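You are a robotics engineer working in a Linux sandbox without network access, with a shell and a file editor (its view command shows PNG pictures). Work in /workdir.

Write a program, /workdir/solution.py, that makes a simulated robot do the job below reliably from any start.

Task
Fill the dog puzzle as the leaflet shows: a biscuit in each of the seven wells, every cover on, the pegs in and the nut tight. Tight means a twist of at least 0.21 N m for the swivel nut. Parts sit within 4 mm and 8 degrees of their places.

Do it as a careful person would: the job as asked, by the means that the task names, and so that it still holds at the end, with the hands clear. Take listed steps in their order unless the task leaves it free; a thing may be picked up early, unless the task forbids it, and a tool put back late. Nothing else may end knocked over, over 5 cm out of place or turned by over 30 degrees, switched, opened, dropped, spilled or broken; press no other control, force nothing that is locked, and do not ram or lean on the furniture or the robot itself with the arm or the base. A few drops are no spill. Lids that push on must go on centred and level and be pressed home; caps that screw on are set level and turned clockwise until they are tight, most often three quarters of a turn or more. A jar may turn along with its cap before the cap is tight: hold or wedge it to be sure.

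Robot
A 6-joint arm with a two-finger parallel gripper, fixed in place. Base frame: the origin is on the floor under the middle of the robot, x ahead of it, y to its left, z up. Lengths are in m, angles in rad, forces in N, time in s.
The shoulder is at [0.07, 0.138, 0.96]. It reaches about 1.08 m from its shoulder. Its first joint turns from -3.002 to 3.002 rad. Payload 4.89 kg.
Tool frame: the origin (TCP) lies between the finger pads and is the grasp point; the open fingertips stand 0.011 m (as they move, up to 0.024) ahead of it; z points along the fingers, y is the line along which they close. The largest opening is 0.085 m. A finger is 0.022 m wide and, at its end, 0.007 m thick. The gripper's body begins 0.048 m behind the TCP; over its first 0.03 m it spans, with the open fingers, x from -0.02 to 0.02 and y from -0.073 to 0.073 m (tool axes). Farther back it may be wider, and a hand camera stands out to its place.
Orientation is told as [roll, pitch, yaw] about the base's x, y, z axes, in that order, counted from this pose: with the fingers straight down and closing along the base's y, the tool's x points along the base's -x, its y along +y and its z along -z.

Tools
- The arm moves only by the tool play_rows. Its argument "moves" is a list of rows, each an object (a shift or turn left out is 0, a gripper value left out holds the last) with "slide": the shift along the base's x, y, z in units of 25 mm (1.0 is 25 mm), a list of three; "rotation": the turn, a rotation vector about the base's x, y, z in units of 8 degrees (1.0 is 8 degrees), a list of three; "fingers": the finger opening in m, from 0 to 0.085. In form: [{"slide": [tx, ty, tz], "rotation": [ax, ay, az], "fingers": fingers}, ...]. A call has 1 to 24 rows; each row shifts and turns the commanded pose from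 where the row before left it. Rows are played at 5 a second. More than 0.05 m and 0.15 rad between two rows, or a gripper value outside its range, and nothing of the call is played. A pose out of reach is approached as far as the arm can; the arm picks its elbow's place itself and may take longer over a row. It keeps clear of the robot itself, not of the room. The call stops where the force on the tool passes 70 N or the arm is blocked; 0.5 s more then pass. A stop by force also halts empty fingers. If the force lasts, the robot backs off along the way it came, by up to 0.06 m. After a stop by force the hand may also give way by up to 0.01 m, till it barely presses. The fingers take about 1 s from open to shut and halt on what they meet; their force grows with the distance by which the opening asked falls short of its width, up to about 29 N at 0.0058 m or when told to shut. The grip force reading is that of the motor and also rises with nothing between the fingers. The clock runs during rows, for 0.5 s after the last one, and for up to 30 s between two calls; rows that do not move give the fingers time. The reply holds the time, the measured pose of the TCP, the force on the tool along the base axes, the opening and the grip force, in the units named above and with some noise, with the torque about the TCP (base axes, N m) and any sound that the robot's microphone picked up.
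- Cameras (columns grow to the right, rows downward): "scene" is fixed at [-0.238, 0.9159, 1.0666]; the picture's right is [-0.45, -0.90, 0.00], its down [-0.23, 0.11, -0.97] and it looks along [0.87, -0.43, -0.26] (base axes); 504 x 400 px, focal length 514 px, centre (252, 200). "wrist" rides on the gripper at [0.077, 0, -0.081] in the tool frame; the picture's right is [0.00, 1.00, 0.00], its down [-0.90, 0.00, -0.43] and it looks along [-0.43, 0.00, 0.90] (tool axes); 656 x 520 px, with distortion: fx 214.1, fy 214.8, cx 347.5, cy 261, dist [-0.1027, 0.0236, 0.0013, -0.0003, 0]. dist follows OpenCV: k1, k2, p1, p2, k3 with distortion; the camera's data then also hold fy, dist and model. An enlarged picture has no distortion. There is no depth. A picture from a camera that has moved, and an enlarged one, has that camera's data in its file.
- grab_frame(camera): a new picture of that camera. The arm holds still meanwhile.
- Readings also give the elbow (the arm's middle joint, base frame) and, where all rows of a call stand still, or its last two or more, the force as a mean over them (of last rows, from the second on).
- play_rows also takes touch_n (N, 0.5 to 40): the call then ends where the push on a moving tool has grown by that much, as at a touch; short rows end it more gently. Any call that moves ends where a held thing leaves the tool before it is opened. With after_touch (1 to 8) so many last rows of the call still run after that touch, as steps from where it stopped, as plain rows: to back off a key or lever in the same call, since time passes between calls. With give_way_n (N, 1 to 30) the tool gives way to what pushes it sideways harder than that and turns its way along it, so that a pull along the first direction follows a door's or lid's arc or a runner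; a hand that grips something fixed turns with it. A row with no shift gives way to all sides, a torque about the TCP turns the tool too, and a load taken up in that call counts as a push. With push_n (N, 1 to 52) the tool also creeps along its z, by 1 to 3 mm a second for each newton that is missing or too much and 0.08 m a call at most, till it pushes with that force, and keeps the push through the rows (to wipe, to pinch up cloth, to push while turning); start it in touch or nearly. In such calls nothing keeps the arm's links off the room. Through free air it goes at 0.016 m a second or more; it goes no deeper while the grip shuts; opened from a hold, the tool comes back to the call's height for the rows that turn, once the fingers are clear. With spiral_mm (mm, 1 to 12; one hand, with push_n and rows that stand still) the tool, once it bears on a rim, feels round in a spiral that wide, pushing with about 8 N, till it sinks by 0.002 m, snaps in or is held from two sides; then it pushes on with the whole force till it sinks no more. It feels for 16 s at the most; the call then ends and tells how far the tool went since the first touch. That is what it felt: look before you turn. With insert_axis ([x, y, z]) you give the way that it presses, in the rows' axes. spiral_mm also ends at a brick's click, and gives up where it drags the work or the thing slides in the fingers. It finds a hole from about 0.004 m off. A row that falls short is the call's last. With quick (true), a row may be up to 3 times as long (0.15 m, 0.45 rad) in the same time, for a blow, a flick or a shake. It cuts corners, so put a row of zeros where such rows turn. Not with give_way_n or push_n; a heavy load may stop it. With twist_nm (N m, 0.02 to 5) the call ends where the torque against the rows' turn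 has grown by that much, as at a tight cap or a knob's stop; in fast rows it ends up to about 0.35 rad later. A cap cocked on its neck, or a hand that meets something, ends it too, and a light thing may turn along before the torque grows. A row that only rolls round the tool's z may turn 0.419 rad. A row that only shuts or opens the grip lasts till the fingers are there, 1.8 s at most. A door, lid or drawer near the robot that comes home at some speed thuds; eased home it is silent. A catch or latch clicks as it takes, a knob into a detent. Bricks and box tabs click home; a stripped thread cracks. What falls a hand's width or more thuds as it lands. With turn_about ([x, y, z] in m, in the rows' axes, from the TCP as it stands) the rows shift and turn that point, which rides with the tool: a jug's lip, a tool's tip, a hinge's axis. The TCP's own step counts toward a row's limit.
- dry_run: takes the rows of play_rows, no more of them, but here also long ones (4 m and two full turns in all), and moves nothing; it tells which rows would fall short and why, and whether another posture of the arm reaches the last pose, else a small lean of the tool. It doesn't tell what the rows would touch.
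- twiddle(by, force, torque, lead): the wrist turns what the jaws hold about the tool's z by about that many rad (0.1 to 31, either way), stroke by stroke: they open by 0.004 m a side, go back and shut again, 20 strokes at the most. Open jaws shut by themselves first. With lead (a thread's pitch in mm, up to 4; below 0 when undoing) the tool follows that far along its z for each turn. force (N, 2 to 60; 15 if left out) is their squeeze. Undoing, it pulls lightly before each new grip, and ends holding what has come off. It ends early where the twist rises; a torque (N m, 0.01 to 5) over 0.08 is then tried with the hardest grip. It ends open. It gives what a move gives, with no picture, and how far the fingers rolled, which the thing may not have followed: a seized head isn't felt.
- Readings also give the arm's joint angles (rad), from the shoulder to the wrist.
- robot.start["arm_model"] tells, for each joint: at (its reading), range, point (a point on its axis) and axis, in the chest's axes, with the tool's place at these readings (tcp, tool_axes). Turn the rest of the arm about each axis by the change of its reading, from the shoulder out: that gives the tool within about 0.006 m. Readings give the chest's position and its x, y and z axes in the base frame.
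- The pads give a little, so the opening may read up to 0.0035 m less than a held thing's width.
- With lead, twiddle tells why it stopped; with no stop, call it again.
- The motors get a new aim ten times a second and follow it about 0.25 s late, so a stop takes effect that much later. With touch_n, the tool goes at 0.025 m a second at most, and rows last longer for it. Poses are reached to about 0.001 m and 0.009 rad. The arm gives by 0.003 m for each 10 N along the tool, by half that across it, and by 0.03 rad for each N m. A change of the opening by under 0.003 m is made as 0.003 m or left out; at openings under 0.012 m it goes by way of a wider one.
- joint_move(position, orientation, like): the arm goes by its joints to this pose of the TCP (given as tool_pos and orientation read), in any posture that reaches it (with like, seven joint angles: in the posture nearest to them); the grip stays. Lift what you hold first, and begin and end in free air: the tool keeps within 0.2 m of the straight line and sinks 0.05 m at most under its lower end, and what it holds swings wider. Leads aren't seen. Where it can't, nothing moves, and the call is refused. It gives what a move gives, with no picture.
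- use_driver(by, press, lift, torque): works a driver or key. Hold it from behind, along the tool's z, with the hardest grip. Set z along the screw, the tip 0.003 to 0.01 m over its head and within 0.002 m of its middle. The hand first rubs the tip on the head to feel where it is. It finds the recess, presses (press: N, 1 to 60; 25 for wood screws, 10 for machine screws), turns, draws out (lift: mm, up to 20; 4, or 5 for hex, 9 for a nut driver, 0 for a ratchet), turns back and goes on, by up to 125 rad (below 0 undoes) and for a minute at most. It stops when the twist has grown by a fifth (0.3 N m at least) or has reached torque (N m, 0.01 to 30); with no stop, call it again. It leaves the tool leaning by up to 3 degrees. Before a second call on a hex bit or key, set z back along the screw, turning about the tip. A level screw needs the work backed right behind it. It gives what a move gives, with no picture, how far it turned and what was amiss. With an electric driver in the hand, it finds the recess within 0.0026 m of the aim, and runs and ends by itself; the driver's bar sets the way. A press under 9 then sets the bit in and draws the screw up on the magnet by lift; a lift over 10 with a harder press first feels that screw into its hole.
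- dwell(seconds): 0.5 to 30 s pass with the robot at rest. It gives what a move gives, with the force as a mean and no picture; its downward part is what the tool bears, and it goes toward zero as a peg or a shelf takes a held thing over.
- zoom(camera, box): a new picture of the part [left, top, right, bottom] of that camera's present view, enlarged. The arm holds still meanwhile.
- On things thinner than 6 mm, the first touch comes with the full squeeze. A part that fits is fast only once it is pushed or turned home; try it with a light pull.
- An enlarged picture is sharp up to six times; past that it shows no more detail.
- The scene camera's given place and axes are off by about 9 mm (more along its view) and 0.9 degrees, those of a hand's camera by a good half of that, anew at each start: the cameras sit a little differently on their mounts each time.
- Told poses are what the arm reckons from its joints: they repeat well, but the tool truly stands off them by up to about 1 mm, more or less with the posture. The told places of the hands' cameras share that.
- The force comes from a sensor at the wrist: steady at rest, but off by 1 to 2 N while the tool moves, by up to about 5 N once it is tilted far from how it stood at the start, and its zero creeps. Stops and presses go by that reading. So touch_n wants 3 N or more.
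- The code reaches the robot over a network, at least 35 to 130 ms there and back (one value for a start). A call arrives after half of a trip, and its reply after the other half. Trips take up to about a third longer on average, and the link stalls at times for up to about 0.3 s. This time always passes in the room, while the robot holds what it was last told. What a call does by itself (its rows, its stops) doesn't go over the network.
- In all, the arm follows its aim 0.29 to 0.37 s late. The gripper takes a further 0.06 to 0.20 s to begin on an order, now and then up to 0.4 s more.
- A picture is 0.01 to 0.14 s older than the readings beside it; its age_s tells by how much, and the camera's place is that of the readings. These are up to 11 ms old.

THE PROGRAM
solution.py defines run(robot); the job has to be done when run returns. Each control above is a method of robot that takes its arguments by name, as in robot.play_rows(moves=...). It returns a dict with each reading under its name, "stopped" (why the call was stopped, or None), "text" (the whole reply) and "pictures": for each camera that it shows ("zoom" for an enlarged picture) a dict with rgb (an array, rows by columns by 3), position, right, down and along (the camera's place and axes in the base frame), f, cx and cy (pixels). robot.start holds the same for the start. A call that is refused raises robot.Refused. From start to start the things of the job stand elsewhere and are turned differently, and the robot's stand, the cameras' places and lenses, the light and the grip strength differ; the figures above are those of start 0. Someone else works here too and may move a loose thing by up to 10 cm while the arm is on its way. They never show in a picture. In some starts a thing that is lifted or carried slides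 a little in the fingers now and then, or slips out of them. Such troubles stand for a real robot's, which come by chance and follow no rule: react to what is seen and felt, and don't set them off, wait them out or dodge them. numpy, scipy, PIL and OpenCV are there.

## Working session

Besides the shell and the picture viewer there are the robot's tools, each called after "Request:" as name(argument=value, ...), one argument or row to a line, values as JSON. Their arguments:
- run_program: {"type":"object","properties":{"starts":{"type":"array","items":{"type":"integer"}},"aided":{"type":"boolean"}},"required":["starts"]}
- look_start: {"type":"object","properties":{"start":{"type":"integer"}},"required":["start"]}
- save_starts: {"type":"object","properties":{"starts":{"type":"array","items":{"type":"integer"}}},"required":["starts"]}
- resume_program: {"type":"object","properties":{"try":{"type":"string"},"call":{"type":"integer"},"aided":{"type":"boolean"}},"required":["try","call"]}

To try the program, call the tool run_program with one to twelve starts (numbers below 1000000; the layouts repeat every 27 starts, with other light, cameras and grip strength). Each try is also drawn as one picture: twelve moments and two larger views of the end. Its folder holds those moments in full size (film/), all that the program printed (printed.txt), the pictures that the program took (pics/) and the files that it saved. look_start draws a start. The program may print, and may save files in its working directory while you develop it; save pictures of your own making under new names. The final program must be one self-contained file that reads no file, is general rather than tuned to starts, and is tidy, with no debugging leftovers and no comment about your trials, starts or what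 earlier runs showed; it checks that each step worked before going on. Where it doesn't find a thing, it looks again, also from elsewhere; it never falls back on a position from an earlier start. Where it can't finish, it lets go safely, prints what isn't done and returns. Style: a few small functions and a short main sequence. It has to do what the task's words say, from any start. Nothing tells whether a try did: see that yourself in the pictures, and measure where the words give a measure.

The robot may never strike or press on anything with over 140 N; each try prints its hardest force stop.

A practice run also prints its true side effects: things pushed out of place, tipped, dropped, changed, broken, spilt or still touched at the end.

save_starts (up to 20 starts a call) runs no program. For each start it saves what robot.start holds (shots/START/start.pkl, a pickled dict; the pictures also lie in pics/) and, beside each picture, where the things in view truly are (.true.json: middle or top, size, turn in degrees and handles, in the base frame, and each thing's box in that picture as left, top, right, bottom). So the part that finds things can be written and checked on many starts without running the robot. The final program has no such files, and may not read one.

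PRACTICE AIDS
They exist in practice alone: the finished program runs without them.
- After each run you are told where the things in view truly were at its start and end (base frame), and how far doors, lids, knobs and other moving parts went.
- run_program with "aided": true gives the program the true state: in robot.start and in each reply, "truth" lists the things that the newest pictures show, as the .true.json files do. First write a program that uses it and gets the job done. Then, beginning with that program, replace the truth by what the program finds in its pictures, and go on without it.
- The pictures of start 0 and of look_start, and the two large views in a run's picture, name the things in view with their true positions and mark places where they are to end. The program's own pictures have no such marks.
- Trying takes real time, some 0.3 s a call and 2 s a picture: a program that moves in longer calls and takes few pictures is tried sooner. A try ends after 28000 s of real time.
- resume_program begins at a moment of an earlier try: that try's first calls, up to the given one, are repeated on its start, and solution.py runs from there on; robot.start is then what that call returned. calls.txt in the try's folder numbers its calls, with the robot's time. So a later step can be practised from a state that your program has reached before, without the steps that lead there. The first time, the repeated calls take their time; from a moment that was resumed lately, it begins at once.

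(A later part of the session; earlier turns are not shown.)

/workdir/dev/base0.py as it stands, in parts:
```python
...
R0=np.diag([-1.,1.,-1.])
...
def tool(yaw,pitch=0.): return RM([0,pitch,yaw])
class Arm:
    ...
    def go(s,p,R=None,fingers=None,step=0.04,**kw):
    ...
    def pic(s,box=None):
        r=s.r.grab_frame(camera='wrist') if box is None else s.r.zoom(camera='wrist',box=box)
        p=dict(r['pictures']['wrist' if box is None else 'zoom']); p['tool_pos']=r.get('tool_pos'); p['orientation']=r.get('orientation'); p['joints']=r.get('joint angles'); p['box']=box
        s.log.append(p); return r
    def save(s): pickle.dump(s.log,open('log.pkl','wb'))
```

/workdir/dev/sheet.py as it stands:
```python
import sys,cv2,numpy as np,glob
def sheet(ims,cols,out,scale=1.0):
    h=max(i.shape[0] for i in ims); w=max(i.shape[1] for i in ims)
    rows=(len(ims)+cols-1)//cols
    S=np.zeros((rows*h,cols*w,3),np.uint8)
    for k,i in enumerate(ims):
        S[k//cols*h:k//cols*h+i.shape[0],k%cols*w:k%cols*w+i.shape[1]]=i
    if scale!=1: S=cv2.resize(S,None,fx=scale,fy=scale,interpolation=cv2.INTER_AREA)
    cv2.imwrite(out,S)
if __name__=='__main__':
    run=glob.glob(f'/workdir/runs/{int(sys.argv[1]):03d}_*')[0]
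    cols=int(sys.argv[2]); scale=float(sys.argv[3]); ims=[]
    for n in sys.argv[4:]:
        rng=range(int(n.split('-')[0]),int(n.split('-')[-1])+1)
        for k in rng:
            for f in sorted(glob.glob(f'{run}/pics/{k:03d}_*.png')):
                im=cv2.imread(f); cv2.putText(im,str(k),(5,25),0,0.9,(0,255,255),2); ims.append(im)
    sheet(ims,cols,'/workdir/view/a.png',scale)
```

View /workdir/view/b.png

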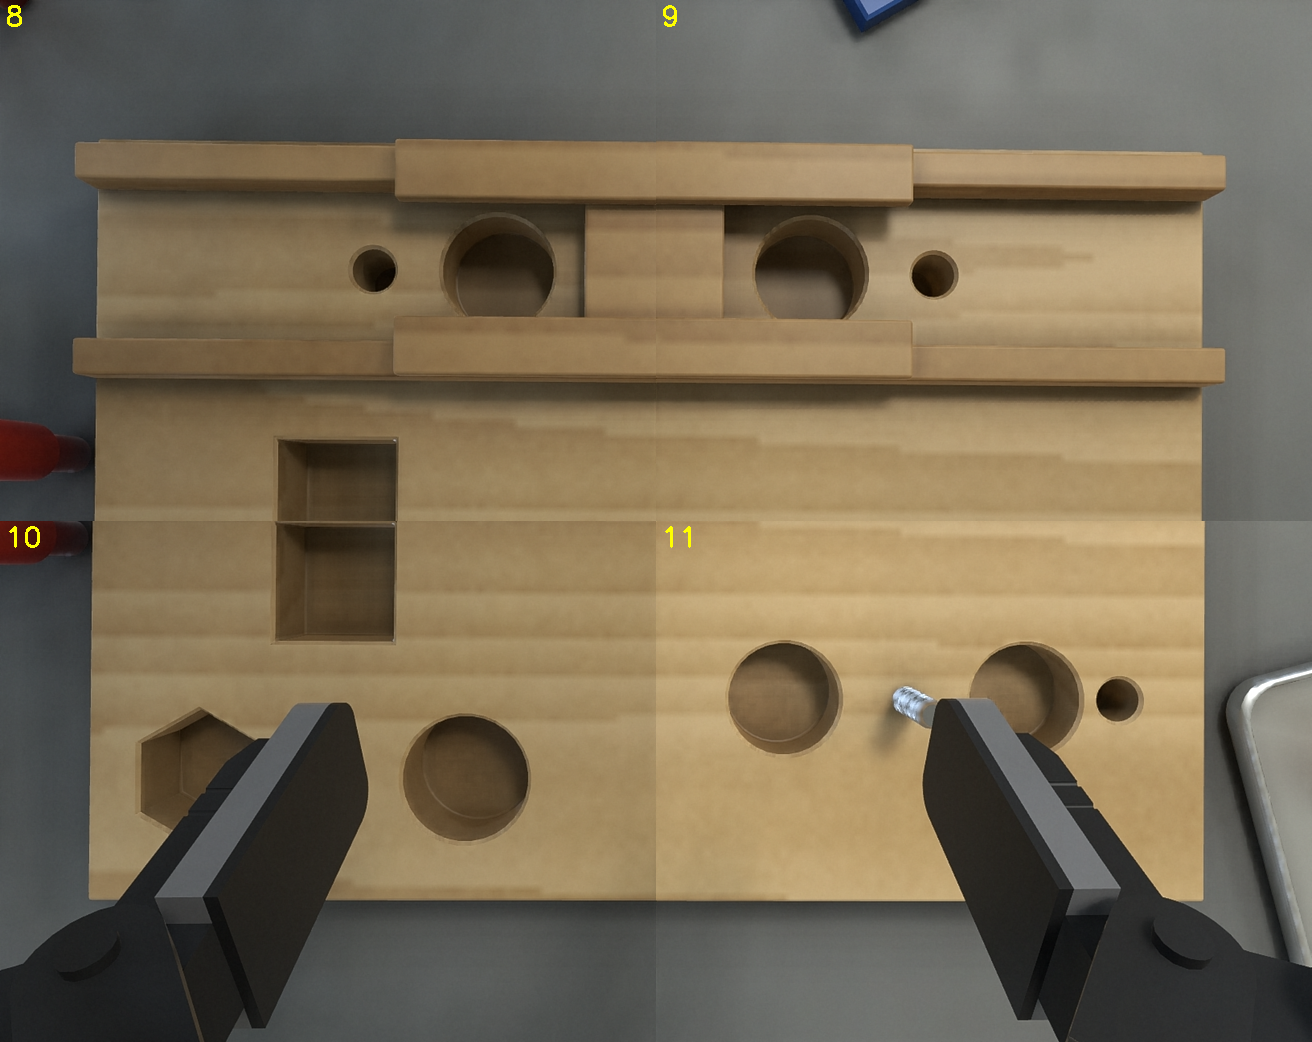

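View /workdir/view/a.png

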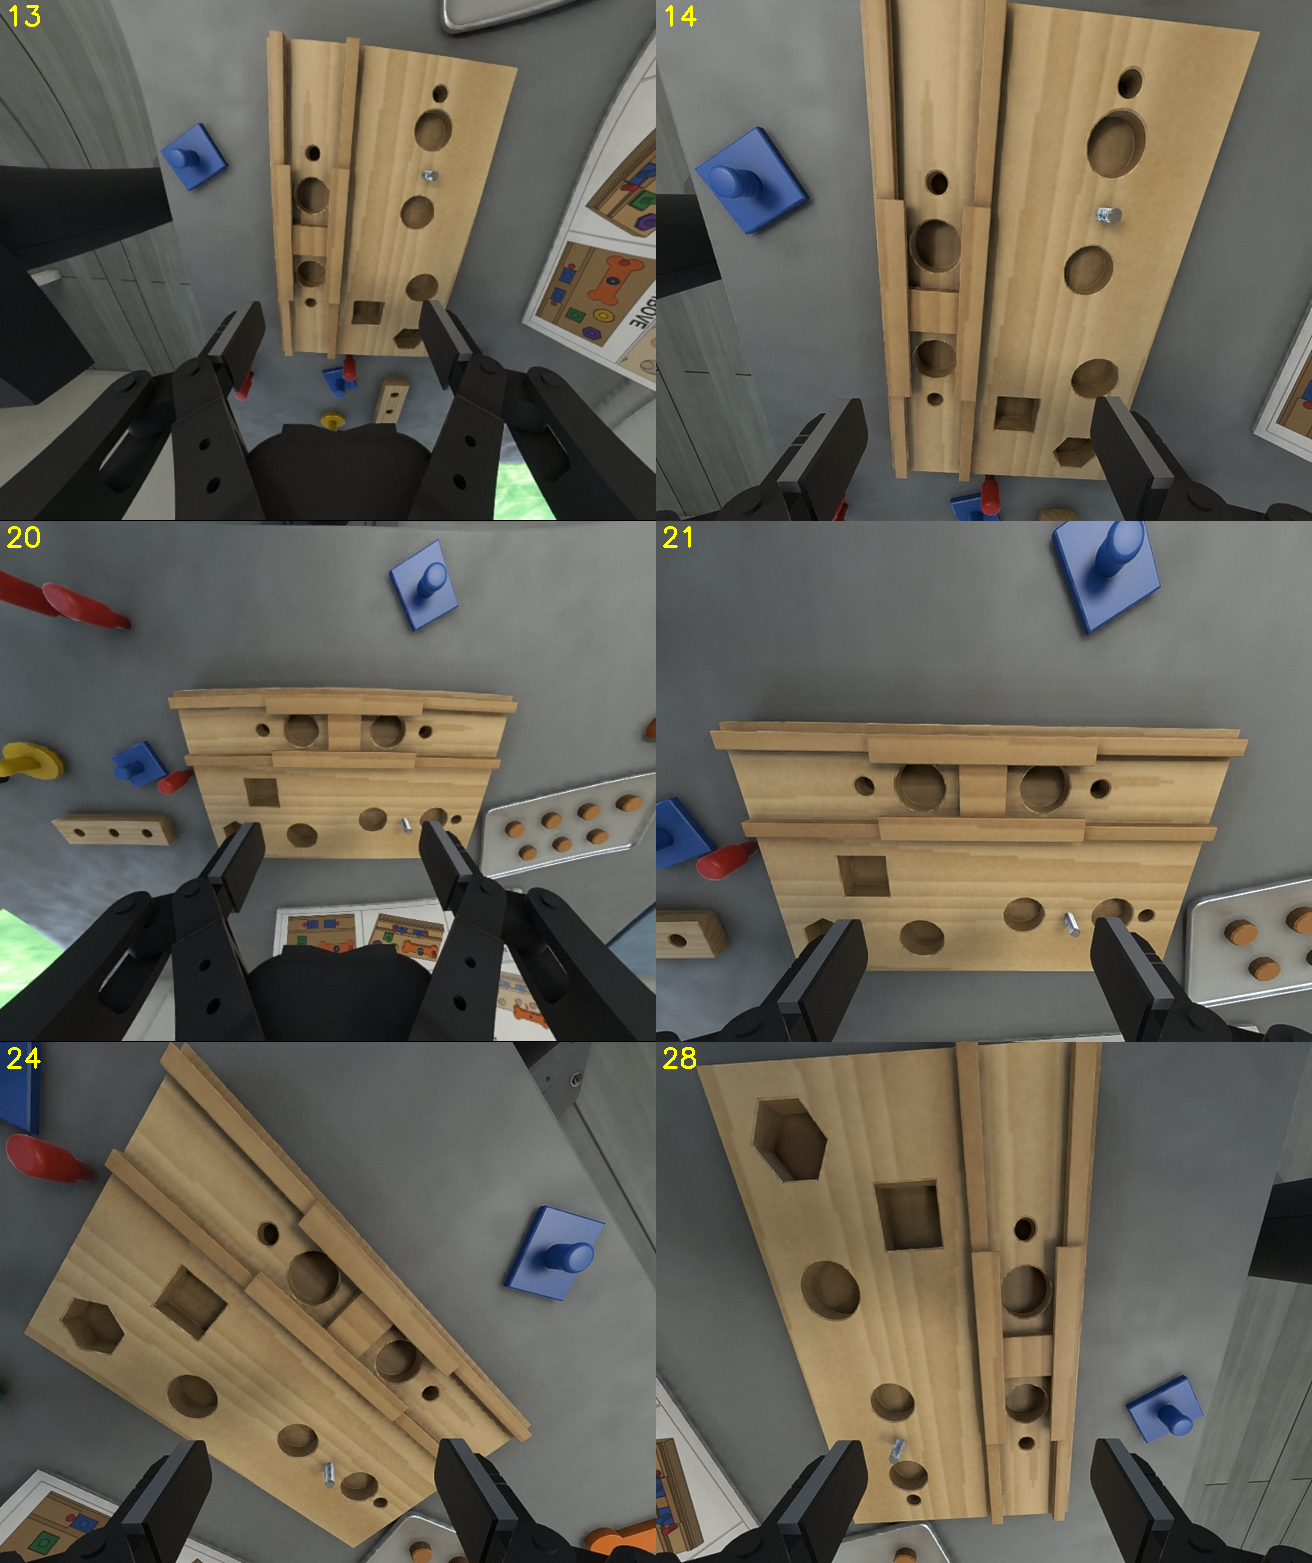

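```bash
cd /workdir; cat > dev/vis0.py <<'E'
import numpy as np, cv2, pickle
from scipy.spatial.transform import Rotation as Rot
from scipy.optimize import least_squares
from scipy.ndimage import map_coordinates
def rz(a): return np.array([[np.cos(a),-np.sin(a),0],[np.sin(a),np.cos(a),0],[0,0,1]])
class V:
    def __init__(s,p):
        s.rgb=p['rgb']; s.pos0=np.array(p['position']); 
        M=np.column_stack([p['right'],p['down'],p['along']]); u,_,vt=np.linalg.svd(M); s.R0=u@vt
        s.f=p['f']; s.fy=p.get('fy',p['f']); s.c=np.array([p['cx'],p['cy']]); s.set(np.zeros(6))
        s.g=cv2.GaussianBlur(np.log(s.rgb.astype(np.float32).mean(2)+8),(0,0),0.8)
    def set(s,h):
        s.pos=s.pos0+s.R0@h[:3]; s.R=s.R0@Rot.from_rotvec(h[3:6]).as_matrix()
    def proj(s,P):
        q=(np.asarray(P)-s.pos)@s.R
        return q[...,:2]/q[...,2:]*[s.f,s.fy]+s.c-0.5
    def ray(s,uv):
        uv=np.asarray(uv,float); d=np.concatenate([(uv+0.5-s.c)/[s.f,s.fy],np.ones(uv.shape[:-1]+(1,))],-1)
        return d@s.R.T
    def hit(s,uv,z):
        d=s.ray(uv); return s.pos+d*((z-s.pos[2])/d[...,2:])
def circle(x,y,r,n=40):
    a=np.arange(n)*2*np.pi/n; N=np.c_[np.cos(a),np.sin(a)]; return [x,y]+r*N,N
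def poly(x,y,r,k,a0,n=8):
    P=[];N=[]
    h=r*np.tan(np.pi/k)
    for i in range(k):
        a=a0+i*2*np.pi/k; nn=np.array([np.cos(a),np.sin(a)]); t=np.array([-nn[1],nn[0]])
        for u in np.linspace(-.8,.8,n): P.append([x,y]+r*nn+u*h*t);N.append(nn)
    return np.array(P),np.array(N)
E
cat > dev/cal0.py <<'E'
import sys; sys.path.insert(0,'/workdir/dev')
from vis0 import *
log=pickle.load(open('/workdir/runs/004_start11/log.pkl','rb'))
for p in log: print(p['box'],p['f'],p.get('fy'),p['cx'],p['cy'],p['position'],p['age_s'])
views=[V(p) for p in log if p['box'] is not None][1:]
m0=np.array([128,63,17.5, 50,63,18.5, 88.4,5,17.5, -34.5,40,16.5, -106,40,16.5, -134,40,6.7, 41,-62,16.5, -41,-62,16.5, 78.5,-62,6.7,-78.5,-62,6.7,160,100])/1000
def model(m):
    m2=m[:30].reshape(-1,3); out=[poly(*m2[0],6,0),circle(*m2[1]),poly(*m2[2],4,0)]+[circle(*q) for q in m2[3:]]
    a,b=m[30:]
    t=np.linspace(-.9,.9,40); out.append((np.c_[t*.16,0*t+b],np.tile([0,-1],(40,1))))
    t=np.linspace(-.02,.09,20)
    for sg in (1,-1): out.append((np.c_[0*t+sg*a,t],np.tile([-sg,0],(20,1))))
    P=np.vstack([o[0] for o in out]);N=np.vstack([o[1] for o in out])
    return np.c_[P,0*P[:,0]],np.c_[N,0*P[:,0]]
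def world(b,P): return P@rz(b[3]).T+b[:3]
def search(v,P,N,rad):
    uv=v.proj(P); T=np.cross([0,0,1],N); t=v.proj(P+T*1e-4)-uv; n=np.c_[t[:,1],-t[:,0]]; n/=np.linalg.norm(n,axis=1)[:,None]
    n*=np.sign(((v.proj(P+N*1e-4)-uv)*n).sum(1))[:,None]
    s=np.arange(-rad,rad+.01,.5); S=uv[:,None]+n[:,None]*s[None,:,None]
    G=map_coordinates(v.g,[S[...,1],S[...,0]],order=1,cval=np.nan); D=np.gradient(G,axis=1)*2
    sat=v.rgb.astype(float); sat=(sat[...,0]-sat[...,2])/(sat[...,0]+1)
    W=map_coordinates(sat,[S[...,1],S[...,0]],order=1)
    ok=~np.isnan(D).any(1); D=np.nan_to_num(D); k=D[:,1:-1].argmax(1)+1; i=np.arange(len(k))
    a,b,c=D[i,k-1],D[i,k],D[i,k+1]; off=s[k]+.5*np.clip(.5*(a-c)/np.minimum(a-2*b+c,-1e-6),-1,1)
    ok&=(b>0.04)&(W[:,-1]>0.2)
    return uv+n*off[:,None],n,ok
b=np.array([.619,.046,.764,np.radians(-91)]);h=np.zeros(6);m=m0.copy()
for rad,free in ((20,0),(14,0),(10,0),(6,0),(4,1),(3,1),(3,1)):
    P,N=model(m); obs=[]
    for v in views:
        v.set(h); obs.append(search(v,world(b,P),N@rz(b[3]).T,rad))
    def res(x):
        P,_=model(x[10:] if free else m); W=world(x[:4],P); r=[]
        for v,(q,n,ok) in zip(views,obs):
            v.set(x[4:10]); r.append(((v.proj(W)-q)*n).sum(1)[ok])
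        if free: r.append((x[10:]-m0)*np.r_[np.ones(30)*300,1e5,1e5])
        return np.concatenate(r)
    x=least_squares(res,np.r_[b,h,m] if free else np.r_[b,h],loss='cauchy',f_scale=rad/5,x_scale=1e-3)
    b,h=x.x[:4],x.x[4:10]
    if free: m=x.x[10:]
    print(rad,np.round(b[:3],4),np.degrees(b[3]),np.round(h*1000,2),np.median(abs(x.fun)),len(x.fun))
print(np.round(m[:30]*1000,2).reshape(-1,3),m[30:])
pickle.dump((b,h,m),open('/workdir/dev/cal11.pkl','wb'))
from sheet import sheet
ims=[]
P,N=model(m)
for v in views:
    v.set(h); im=v.rgb[:,:,::-1].copy()
    for u in v.proj(world(b,P)): cv2.circle(im,tuple(np.round(u*8).astype(int)),8,(255,0,0),-1,shift=3)
    ims.append(im)
sheet([ims[i] for i in (1,4,5,9)],2,'/workdir/view/a.png')
E
python3 dev/cal0.py
```

```text
None 214.1 214.8 347.5 261.0 [0.6196 0.0445 1.1499] 0.033
[0, 0, 656, 520] 191.7 None 343.4 263.1 [0.6196 0.0445 1.1499] 0.049
[238, 174, 456, 348] 615.7 None 329.3 261.0 [0.6196 0.0445 1.1499] 0.026
None 214.1 214.8 347.5 261.0 [0.6198 0.0446 0.9802] 0.053
[170, 130, 350, 270] 707.1 None 647.1 483.8 [0.6197 0.0446 0.9802] 0.03
[340, 130, 520, 270] 708.8 None 25.5 484.0 [0.6196 0.0446 0.9802] 0.04
[170, 250, 350, 390] 710.8 None 647.1 46.4 [0.6196 0.0446 0.9803] 0.05
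[340, 250, 520, 390] 712.6 None 25.6 46.0 [0.6196 0.0446 0.9803] 0.026
None 214.1 214.8 347.5 261.0 [0.584  0.1219 0.9714] 0.04
[140, 50, 550, 375] 303.7 None 331.3 340.2 [0.584  0.1219 0.9714] 0.047
None 214.1 214.8 347.5 261.0 [0.5332 0.0976 0.9714] 0.04
[140, 50, 550, 375] 303.7 None 331.3 340.2 [0.5332 0.0976 0.9714] 0.04
None 214.1 214.8 347.5 261.0 [0.5125 0.0448 0.9717] 0.034
[140, 50, 550, 375] 303.7 None 331.3 340.2 [0.5125 0.0449 0.9717] 0.044
None 214.1 214.8 347.5 261.0 [ 0.5334 -0.0075  0.9716] 0.037
[140, 50, 550, 375] 303.7 None 331.3 340.2 [ 0.5334 -0.0075  0.9716] 0.037
None 214.1 214.8 347.5 261.0 [ 0.5835 -0.0312  0.9717] 0.041
[140, 50, 550, 375] 303.7 None 331.3 340.2 [ 0.5835 -0.0312  0.9717] 0.041
20 [0.619  0.0459 0.7654] -90.75979647832389 [ 1.99  0.75  3.08  2.2  10.    9.19] 0.9179021800344683 3115
14 [0.6189 0.0459 0.7655] -90.64391258527696 [ 2.05  1.21  3.26  3.64 10.44  6.95] 0.586021635749522 3205
10 [0.6189 0.0459 0.7655] -90.63649741733424 [ 2.07  1.22  3.27  3.63 10.45  6.91] 0.5600089212455459 3227
6 [0.6189 0.046  0.7655] -90.613301461732 [ 2.07  1.18  3.31  3.58 10.48  6.78] 0.5301420295365685 3225
4 [0.6186 0.046  0.7653] -90.81286155879326 [ 2.06  1.14  3.47  3.67 10.26  7.24] 0.23133447259271406 3253
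3 [0.6186 0.046  0.7653] -90.83692994921958 [ 2.04  1.12  3.45  3.59 10.27  7.77] 0.22795039942325113 3248
3 [0.6186 0.046  0.7653] -90.83516734736313 [ 2.04  1.12  3.45  3.59 10.27  7.75] 0.22607724521621347 3248
[[ 127.8    63.91   17.37]
 [  49.9    64.     18.43]
 [  88.87    6.08   17.41]
 [ -34.02   39.99   16.43]
 [-105.96   39.95   16.41]
 [-133.95   40.02    6.24]
 [  41.44  -61.75   16.41]
 [ -41.49  -61.78   16.4 ]
 [  78.44  -61.79    6.25]
 [ -78.52  -61.88    6.23]] [0.16000016 0.09999997]
```

View /workdir/view/a.png

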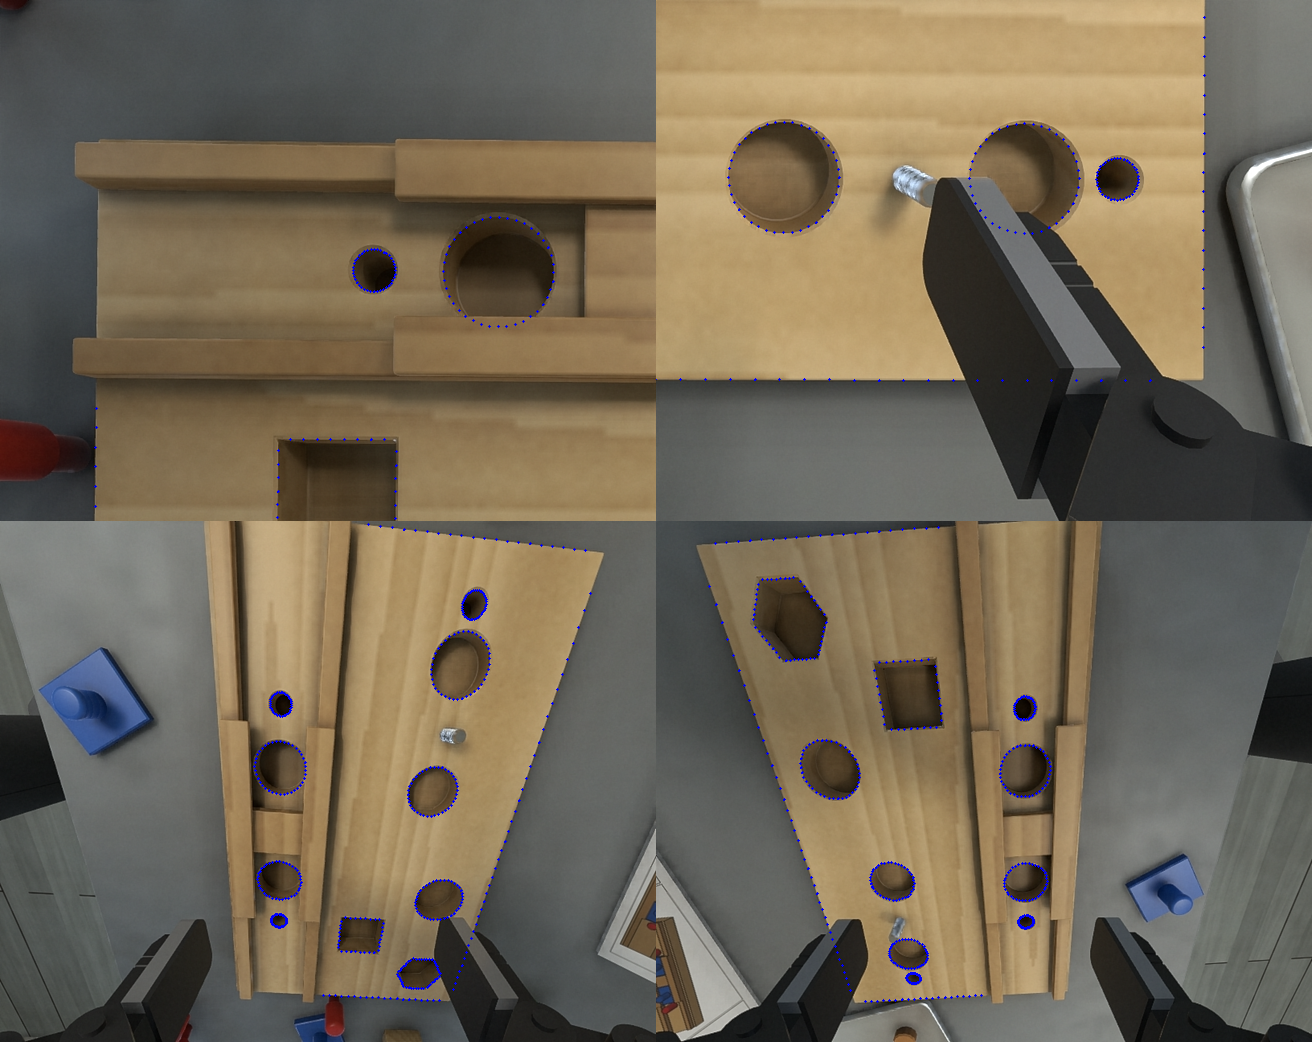

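```bash
cd /workdir; cat >> dev/base0.py <<'E'
def box_for(pic,P,half):
    R=np.column_stack([pic['right'],pic['down'],pic['along']]); q=(np.array(P)-pic['position'])@R
    x,y=q[:2]/q[2]; r2=x*x+y*y; k=1
    if 'dist' in pic: d=pic['dist']; k=1+d[0]*r2+d[1]*r2*r2
    u=pic['cx']+pic['f']*x*k; v=pic['cy']+pic['f']*y*k; w=half/q[2]*pic['f']; H,W=pic['rgb'].shape[:2]
    w=max(w,W/12); h=w*H/W
    return [int(max(0,u-w)),int(max(0,v-h)),int(min(W,u+w)),int(min(H,v+h))]
def wrist_cam(a):
    R=a.mR; c=np.array([[0,1,0],[-.9025,0,-.4308],[-.4308,0,.9025]]).T
    C=R@c
    return dict(position=a.mp+R@[.077,0,-.081],right=C[:,0],down=C[:,1],along=C[:,2],f=214.1,cx=347.5,cy=261,dist=[-.1027,.0236],rgb=np.zeros((520,656)))
E
cat dev/base0.py - > solution.py <<'E'
def run(robot):
    a=Arm(robot)
    parts=dict(slider=(0.598,-0.199),peg=(0.456,-0.161),rnd=(0.59,-0.32),nut=(0.612,-0.385),sq=(0.805,-0.147),hexa=(0.882,-0.238))
    sc=robot.start['pictures']['scene']
    for n,(x,y) in parts.items():
        r=robot.zoom(camera='scene',box=box_for(sc,(x,y,.755),.03)); a.log.append(dict(r['pictures']['zoom'],name='scene_'+n))
    for n,(x,y) in parts.items():
        for k,(dx,z,pit) in enumerate(((0.03,0.84,0.2),(-0.06,0.815,-0.3))):
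            a.go([a.p[0],a.p[1],0.86])
            a.go([min(x+dx,0.9),y,0.86],tool(0,pit))
            a.go([min(x+dx,0.9),y,z],tool(0,pit))
            a.pic(box_for(wrist_cam(a),(x,y,.755),.04)); a.log[-1]['name']=n+str(k)
    a.go([a.p[0],a.p[1],0.88])
    # track end and stud
    a.go([0.557,-0.13,0.88],tool(1.57,0)); a.go([0.557,-0.13,0.83],tool(1.57,0))
    a.pic(box_for(wrist_cam(a),(.557,-0.09,.77),.06)); a.log[-1]['name']='track'
    a.pic(box_for(wrist_cam(a),(.557,-0.0,.77),.06)); a.log[-1]['name']='track2'
    a.go([0.60,0.116,0.83],tool(0,0))
    a.pic(box_for(wrist_cam(a),(.659,0.116,.775),.04)); a.log[-1]['name']='stud'
    a.go([0.53,0.46,0.87],tool(0,.4))
    a.pic(box_for(wrist_cam(a),(.492,0.46,.745),.12)); a.log[-1]['name']='bone'
    a.go([0.67,0.36,0.83],tool(0,0))
    a.pic(box_for(wrist_cam(a),(.664,0.386,.75),.04)); a.log[-1]['name']='biscuit'
    a.go([0.67,0.36,0.9],tool(0,0))
    for w in (0.085,0.05,0.035,0.024,0.016,0.0):
        r=robot.play_rows(moves=[{'fingers':w}]); print(r['gripper_width'],r['grip_force'],r['clock'])
        a.pic([230,230,460,412]); a.log[-1]['name']='fingers%g'%w
    a.save()
E
```

```text
(no output)
```

Request:
run_program(
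  starts=[11],
)

```text
start 11: the program ran to its end; ended at 73 s after 78 calls; force stops 0; side effects: none; picture: runs/005_start11/film.png
truly, at the start (base frame, m): dog puzzle board middle [0.619, 0.046, 0.765], turned -91.0 degrees; dog biscuit middle [0.65, 0.439, 0.749], turned -56.0 degrees; dog biscuit middle [0.664, 0.386, 0.749], turned -36.0 degrees; dog biscuit middle [0.677, 0.334, 0.749], turned -16.0 degrees; dog biscuit middle [0.691, 0.282, 0.749], turned 4.0 degrees; dog biscuit middle [0.708, 0.426, 0.749], turned 24.0 degrees; dog biscuit middle [0.722, 0.373, 0.749], turned 44.0 degrees; dog biscuit middle [0.735, 0.321, 0.749], turned 64.0 degrees; puzzle slider middle [0.598, -0.199, 0.755], turned 110.0 degrees; puzzle slider middle [0.435, 0.117, 0.755], turned 30.0 degrees; swivel bone middle [0.492, 0.46, 0.745], turned -19.0 degrees; locking peg middle [0.456, -0.161, 0.762], turned 68.0 degrees; locking peg middle [0.609, -0.14, 0.762], turned -91.0 degrees; locking peg middle [0.45, -0.201, 0.762], turned 167.0 degrees; round lid middle [0.59, -0.32, 0.757], turned 79.0 degrees; square lid middle [0.805, -0.147, 0.757], turned 51.0 degrees
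truly, at the end (base frame, m): dog puzzle board middle [0.619, 0.046, 0.765], turned -91.0 degrees; dog biscuit middle [0.65, 0.439, 0.749], turned -56.0 degrees; dog biscuit middle [0.664, 0.386, 0.749], turned -36.0 degrees; dog biscuit middle [0.677, 0.334, 0.749], turned -16.0 degrees; dog biscuit middle [0.691, 0.282, 0.749], turned 4.0 degrees; dog biscuit middle [0.708, 0.426, 0.749], turned 24.0 degrees; dog biscuit middle [0.722, 0.373, 0.749], turned 44.0 degrees; dog biscuit middle [0.735, 0.321, 0.749], turned 64.0 degrees; puzzle slider middle [0.598, -0.199, 0.755], turned 110.0 degrees; puzzle slider middle [0.435, 0.117, 0.755], turned 30.0 degrees; swivel bone middle [0.492, 0.46, 0.745], turned -19.0 degrees; locking peg middle [0.456, -0.161, 0.762], turned 68.0 degrees; locking peg middle [0.609, -0.14, 0.762], turned -91.0 degrees; locking peg middle [0.45, -0.201, 0.762], turned 167.0 degrees; round lid middle [0.59, -0.32, 0.757], turned 79.0 degrees; square lid middle [0.805, -0.147, 0.757], turned 51.0 degrees
32  0.84] err [ 0.   0.3 -0.4] [ 0.0029  0.001  -0.0036] None [] 20.8
go [ 0.62 -0.32  0.86] err [ 0.1  0.4 -0.6] [ 0.002  -0.001  -0.0034] None [] 21.9
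go [ 0.53 -0.32  0.86] err [ 0.   1.2 -0.7] [-0.0057  0.002  -0.0038] None [] 23.4
go [ 0.53  -0.32   0.815] err [-0.3  1.2 -0.3] [-0.0038  0.004  -0.0042] None [] 24.6
go [ 0.53 -0.32  0.86] err [-0.4  0.6 -0.8] [-0.0038  0.004  -0.0042] None [] 25.9
go [ 0.642 -0.385  0.86 ] err [ 0.1  1.1 -0.2] [ 0.     0.004 -0.003] None [] 27.4
go [ 0.642 -0.385  0.84 ] err [-0.3  1.  -0.4] [ 0.     0.003 -0.003] None [] 28.4
go [ 0.642 -0.385  0.86 ] err [0.2 1.1 0.1] [-0.002   0.001  -0.0036] None [] 29.4
go [ 0.552 -0.385  0.86 ] err [0.3 0.5 0.3] [-0.0048 -0.002  -0.0015] None [] 31.0
go [ 0.552 -0.385  0.815] err [0.2 1.3 0. ] [-0.0038  0.     -0.0032] None [] 32.2
go [ 0.552 -0.385  0.86 ] err [-0.1  1.1 -0.2] [-0.0038  0.     -0.0032] None [] 33.5
go [ 0.835 -0.147  0.86 ] err [0.4 0.9 0.3] [-0.002  -0.001  -0.0016] None [] 36.2
go [ 0.835 -0.147  0.84 ] err [ 0.1  1.  -0.3] [ 0.002  -0.001  -0.0024] None [] 37.2
go [ 0.835 -0.147  0.86 ] err [ 0.2  0.9 -0.2] [-0.    -0.002 -0.002] None [] 38.2
go [ 0.745 -0.147  0.86 ] err [0.2 0.4 0. ] [ 0.0019 -0.002  -0.0034] None [] 39.8
go [ 0.745 -0.147  0.815] err [ 0.1  0.3 -0.1] [ 0.0029  0.001  -0.0021] None [] 40.9
go [ 0.745 -0.147  0.86 ] err [-0.2  0.3 -0.1] [ 0.0029 -0.001  -0.0021] None [] 42.2
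go [ 0.9   -0.238  0.86 ] err [-4.9  2.9 -0.4] [-0.002  -0.015  -0.0036] None [] 44.2
go [ 0.9   -0.238  0.84 ] err [-5.5  3.   0.4] [-0.002  -0.013  -0.0036] None [] 45.4
go [ 0.9   -0.238  0.86 ] err [-4.4  2.9 -1.2] [-0.002  -0.015  -0.0036] None [] 46.5
go [ 0.822 -0.238  0.86 ] err [-4.7  3.2 -0.1] [-0.0029 -0.02   -0.0049] None [] 48.2
go [ 0.822 -0.238  0.815] err [-4.8  3.2 -0.6] [-0.0019 -0.016  -0.0036] None [] 49.3
go [ 0.822 -0.238  0.88 ] err [-4.9  3.  -0.6] [-0.0019 -0.018  -0.0036] None [] 50.6
go [ 0.557 -0.13   0.88 ] err [-5.5  3.3 -0.4] [ 0.016 -0.002 -0.003] None [] 53.8
go [ 0.557 -0.13   0.83 ] err [-4.7  3.  -0.4] [ 0.016 -0.    -0.001] None [] 54.9
go [0.6   0.116 0.83 ] err [-4.6  3.2 -0.4] [-0.002 -0.017 -0.002] None [] 58.3
go [0.53 0.46 0.87] err [-5.4  3.1 -0.9] [-0.    -0.012 -0.005] None [] 61.4
go [0.67 0.36 0.83] err [-5.2  3.  -0.7] [-0.002 -0.012 -0.005] None [] 63.3
go [0.67 0.36 0.9 ] err [-5.2  3.  -1.2] [-0.003 -0.014 -0.005] None [] 64.6
0.0852 0.1 65.6
0.0504 0.1 67.2
0.0352 0.0 68.5
0.0244 0.0 70.0
0.0161 0.1 71.3
0.0 19.2 72.8
```

```bash
cd /workdir; head -20 runs/005_start11/printed.txt; python3 - <<'E'
import sys; sys.path.insert(0,'dev')
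import pickle,cv2
from sheet import sheet
log=pickle.load(open('runs/005_start11/log.pkl','rb'))
ims=[]
for p in log:
    im=p['rgb'][:,:,::-1].copy(); cv2.putText(im,p['name'],(5,25),0,.8,(0,255,255),2); ims.append(im)
sheet(ims[:6],3,'view/a.png'); sheet(ims[6:18],4,'view/b.png',.7); sheet(ims[18:],4,'view/c.png',.7)
E
```

```text
go [ 0.546  -0.1275  0.86  ] err [-0.1  0.2 -0.4] [0.    0.002 0.   ] None [] 2.6
go [ 0.628 -0.199  0.86 ] err [-0.3  0.6 -0.4] [ 0.    -0.001  0.   ] None [] 4.2
go [ 0.628 -0.199  0.84 ] err [-0.2  0.4 -0.4] [ 0.002   0.001  -0.0004] None [] 5.1
go [ 0.628 -0.199  0.86 ] err [-0.5  0.5 -0.3] [ 0.002  -0.001  -0.0004] None [] 6.2
go [ 0.538 -0.199  0.86 ] err [-0.1  0.2 -0.2] [-0.0019  0.     -0.0006] None [] 7.8
go [ 0.538 -0.199  0.815] err [-0.4  0.1 -0.4] [0. 0. 0.] None [] 8.9
go [ 0.538 -0.199  0.86 ] err [-0.6  0.4 -0.1] [ 0.     0.    -0.002] None [] 10.2
go [ 0.486 -0.161  0.86 ] err [-0.4  0.7 -0.4] [-0.    -0.003 -0.003] None [] 11.7
go [ 0.486 -0.161  0.84 ] err [-0.2  0.2 -0.2] [ 0.002   0.001  -0.0044] None [] 12.7
go [ 0.486 -0.161  0.86 ] err [-0.6  0.2 -0.3] [ 0.002  -0.001  -0.0044] None [] 13.8
go [ 0.396 -0.161  0.86 ] err [ 0.   0.6 -0.4] [ 0.0029 -0.004  -0.0011] None [] 15.3
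go [ 0.396 -0.161  0.815] err [-0.6  0.4  0. ] [ 0.0038 -0.     -0.0008] None [] 16.5
go [ 0.396 -0.161  0.86 ] err [-0.1  0.4  0.1] [ 0.0038 -0.     -0.0018] None [] 17.7
go [ 0.62 -0.32  0.86] err [ 0.3  0.5 -1. ] [ 0.0049  0.002  -0.004 ] None [] 19.9
go [ 0.62 -0.32  0.84] err [ 0.   0.3 -0.4] [ 0.0029  0.001  -0.0036] None [] 20.8
go [ 0.62 -0.32  0.86] err [ 0.1  0.4 -0.6] [ 0.002  -0.001  -0.0034] None [] 21.9
go [ 0.53 -0.32  0.86] err [ 0.   1.2 -0.7] [-0.0057  0.002  -0.0038] None [] 23.4
go [ 0.53  -0.32   0.815] err [-0.3  1.2 -0.3] [-0.0038  0.004  -0.0042] None [] 24.6
go [ 0.53 -0.32  0.86] err [-0.4  0.6 -0.8] [-0.0038  0.004  -0.0042] None [] 25.9
go [ 0.642 -0.385  0.86 ] err [ 0.1  1.1 -0.2] [ 0.     0.004 -0.003] None [] 27.4
```

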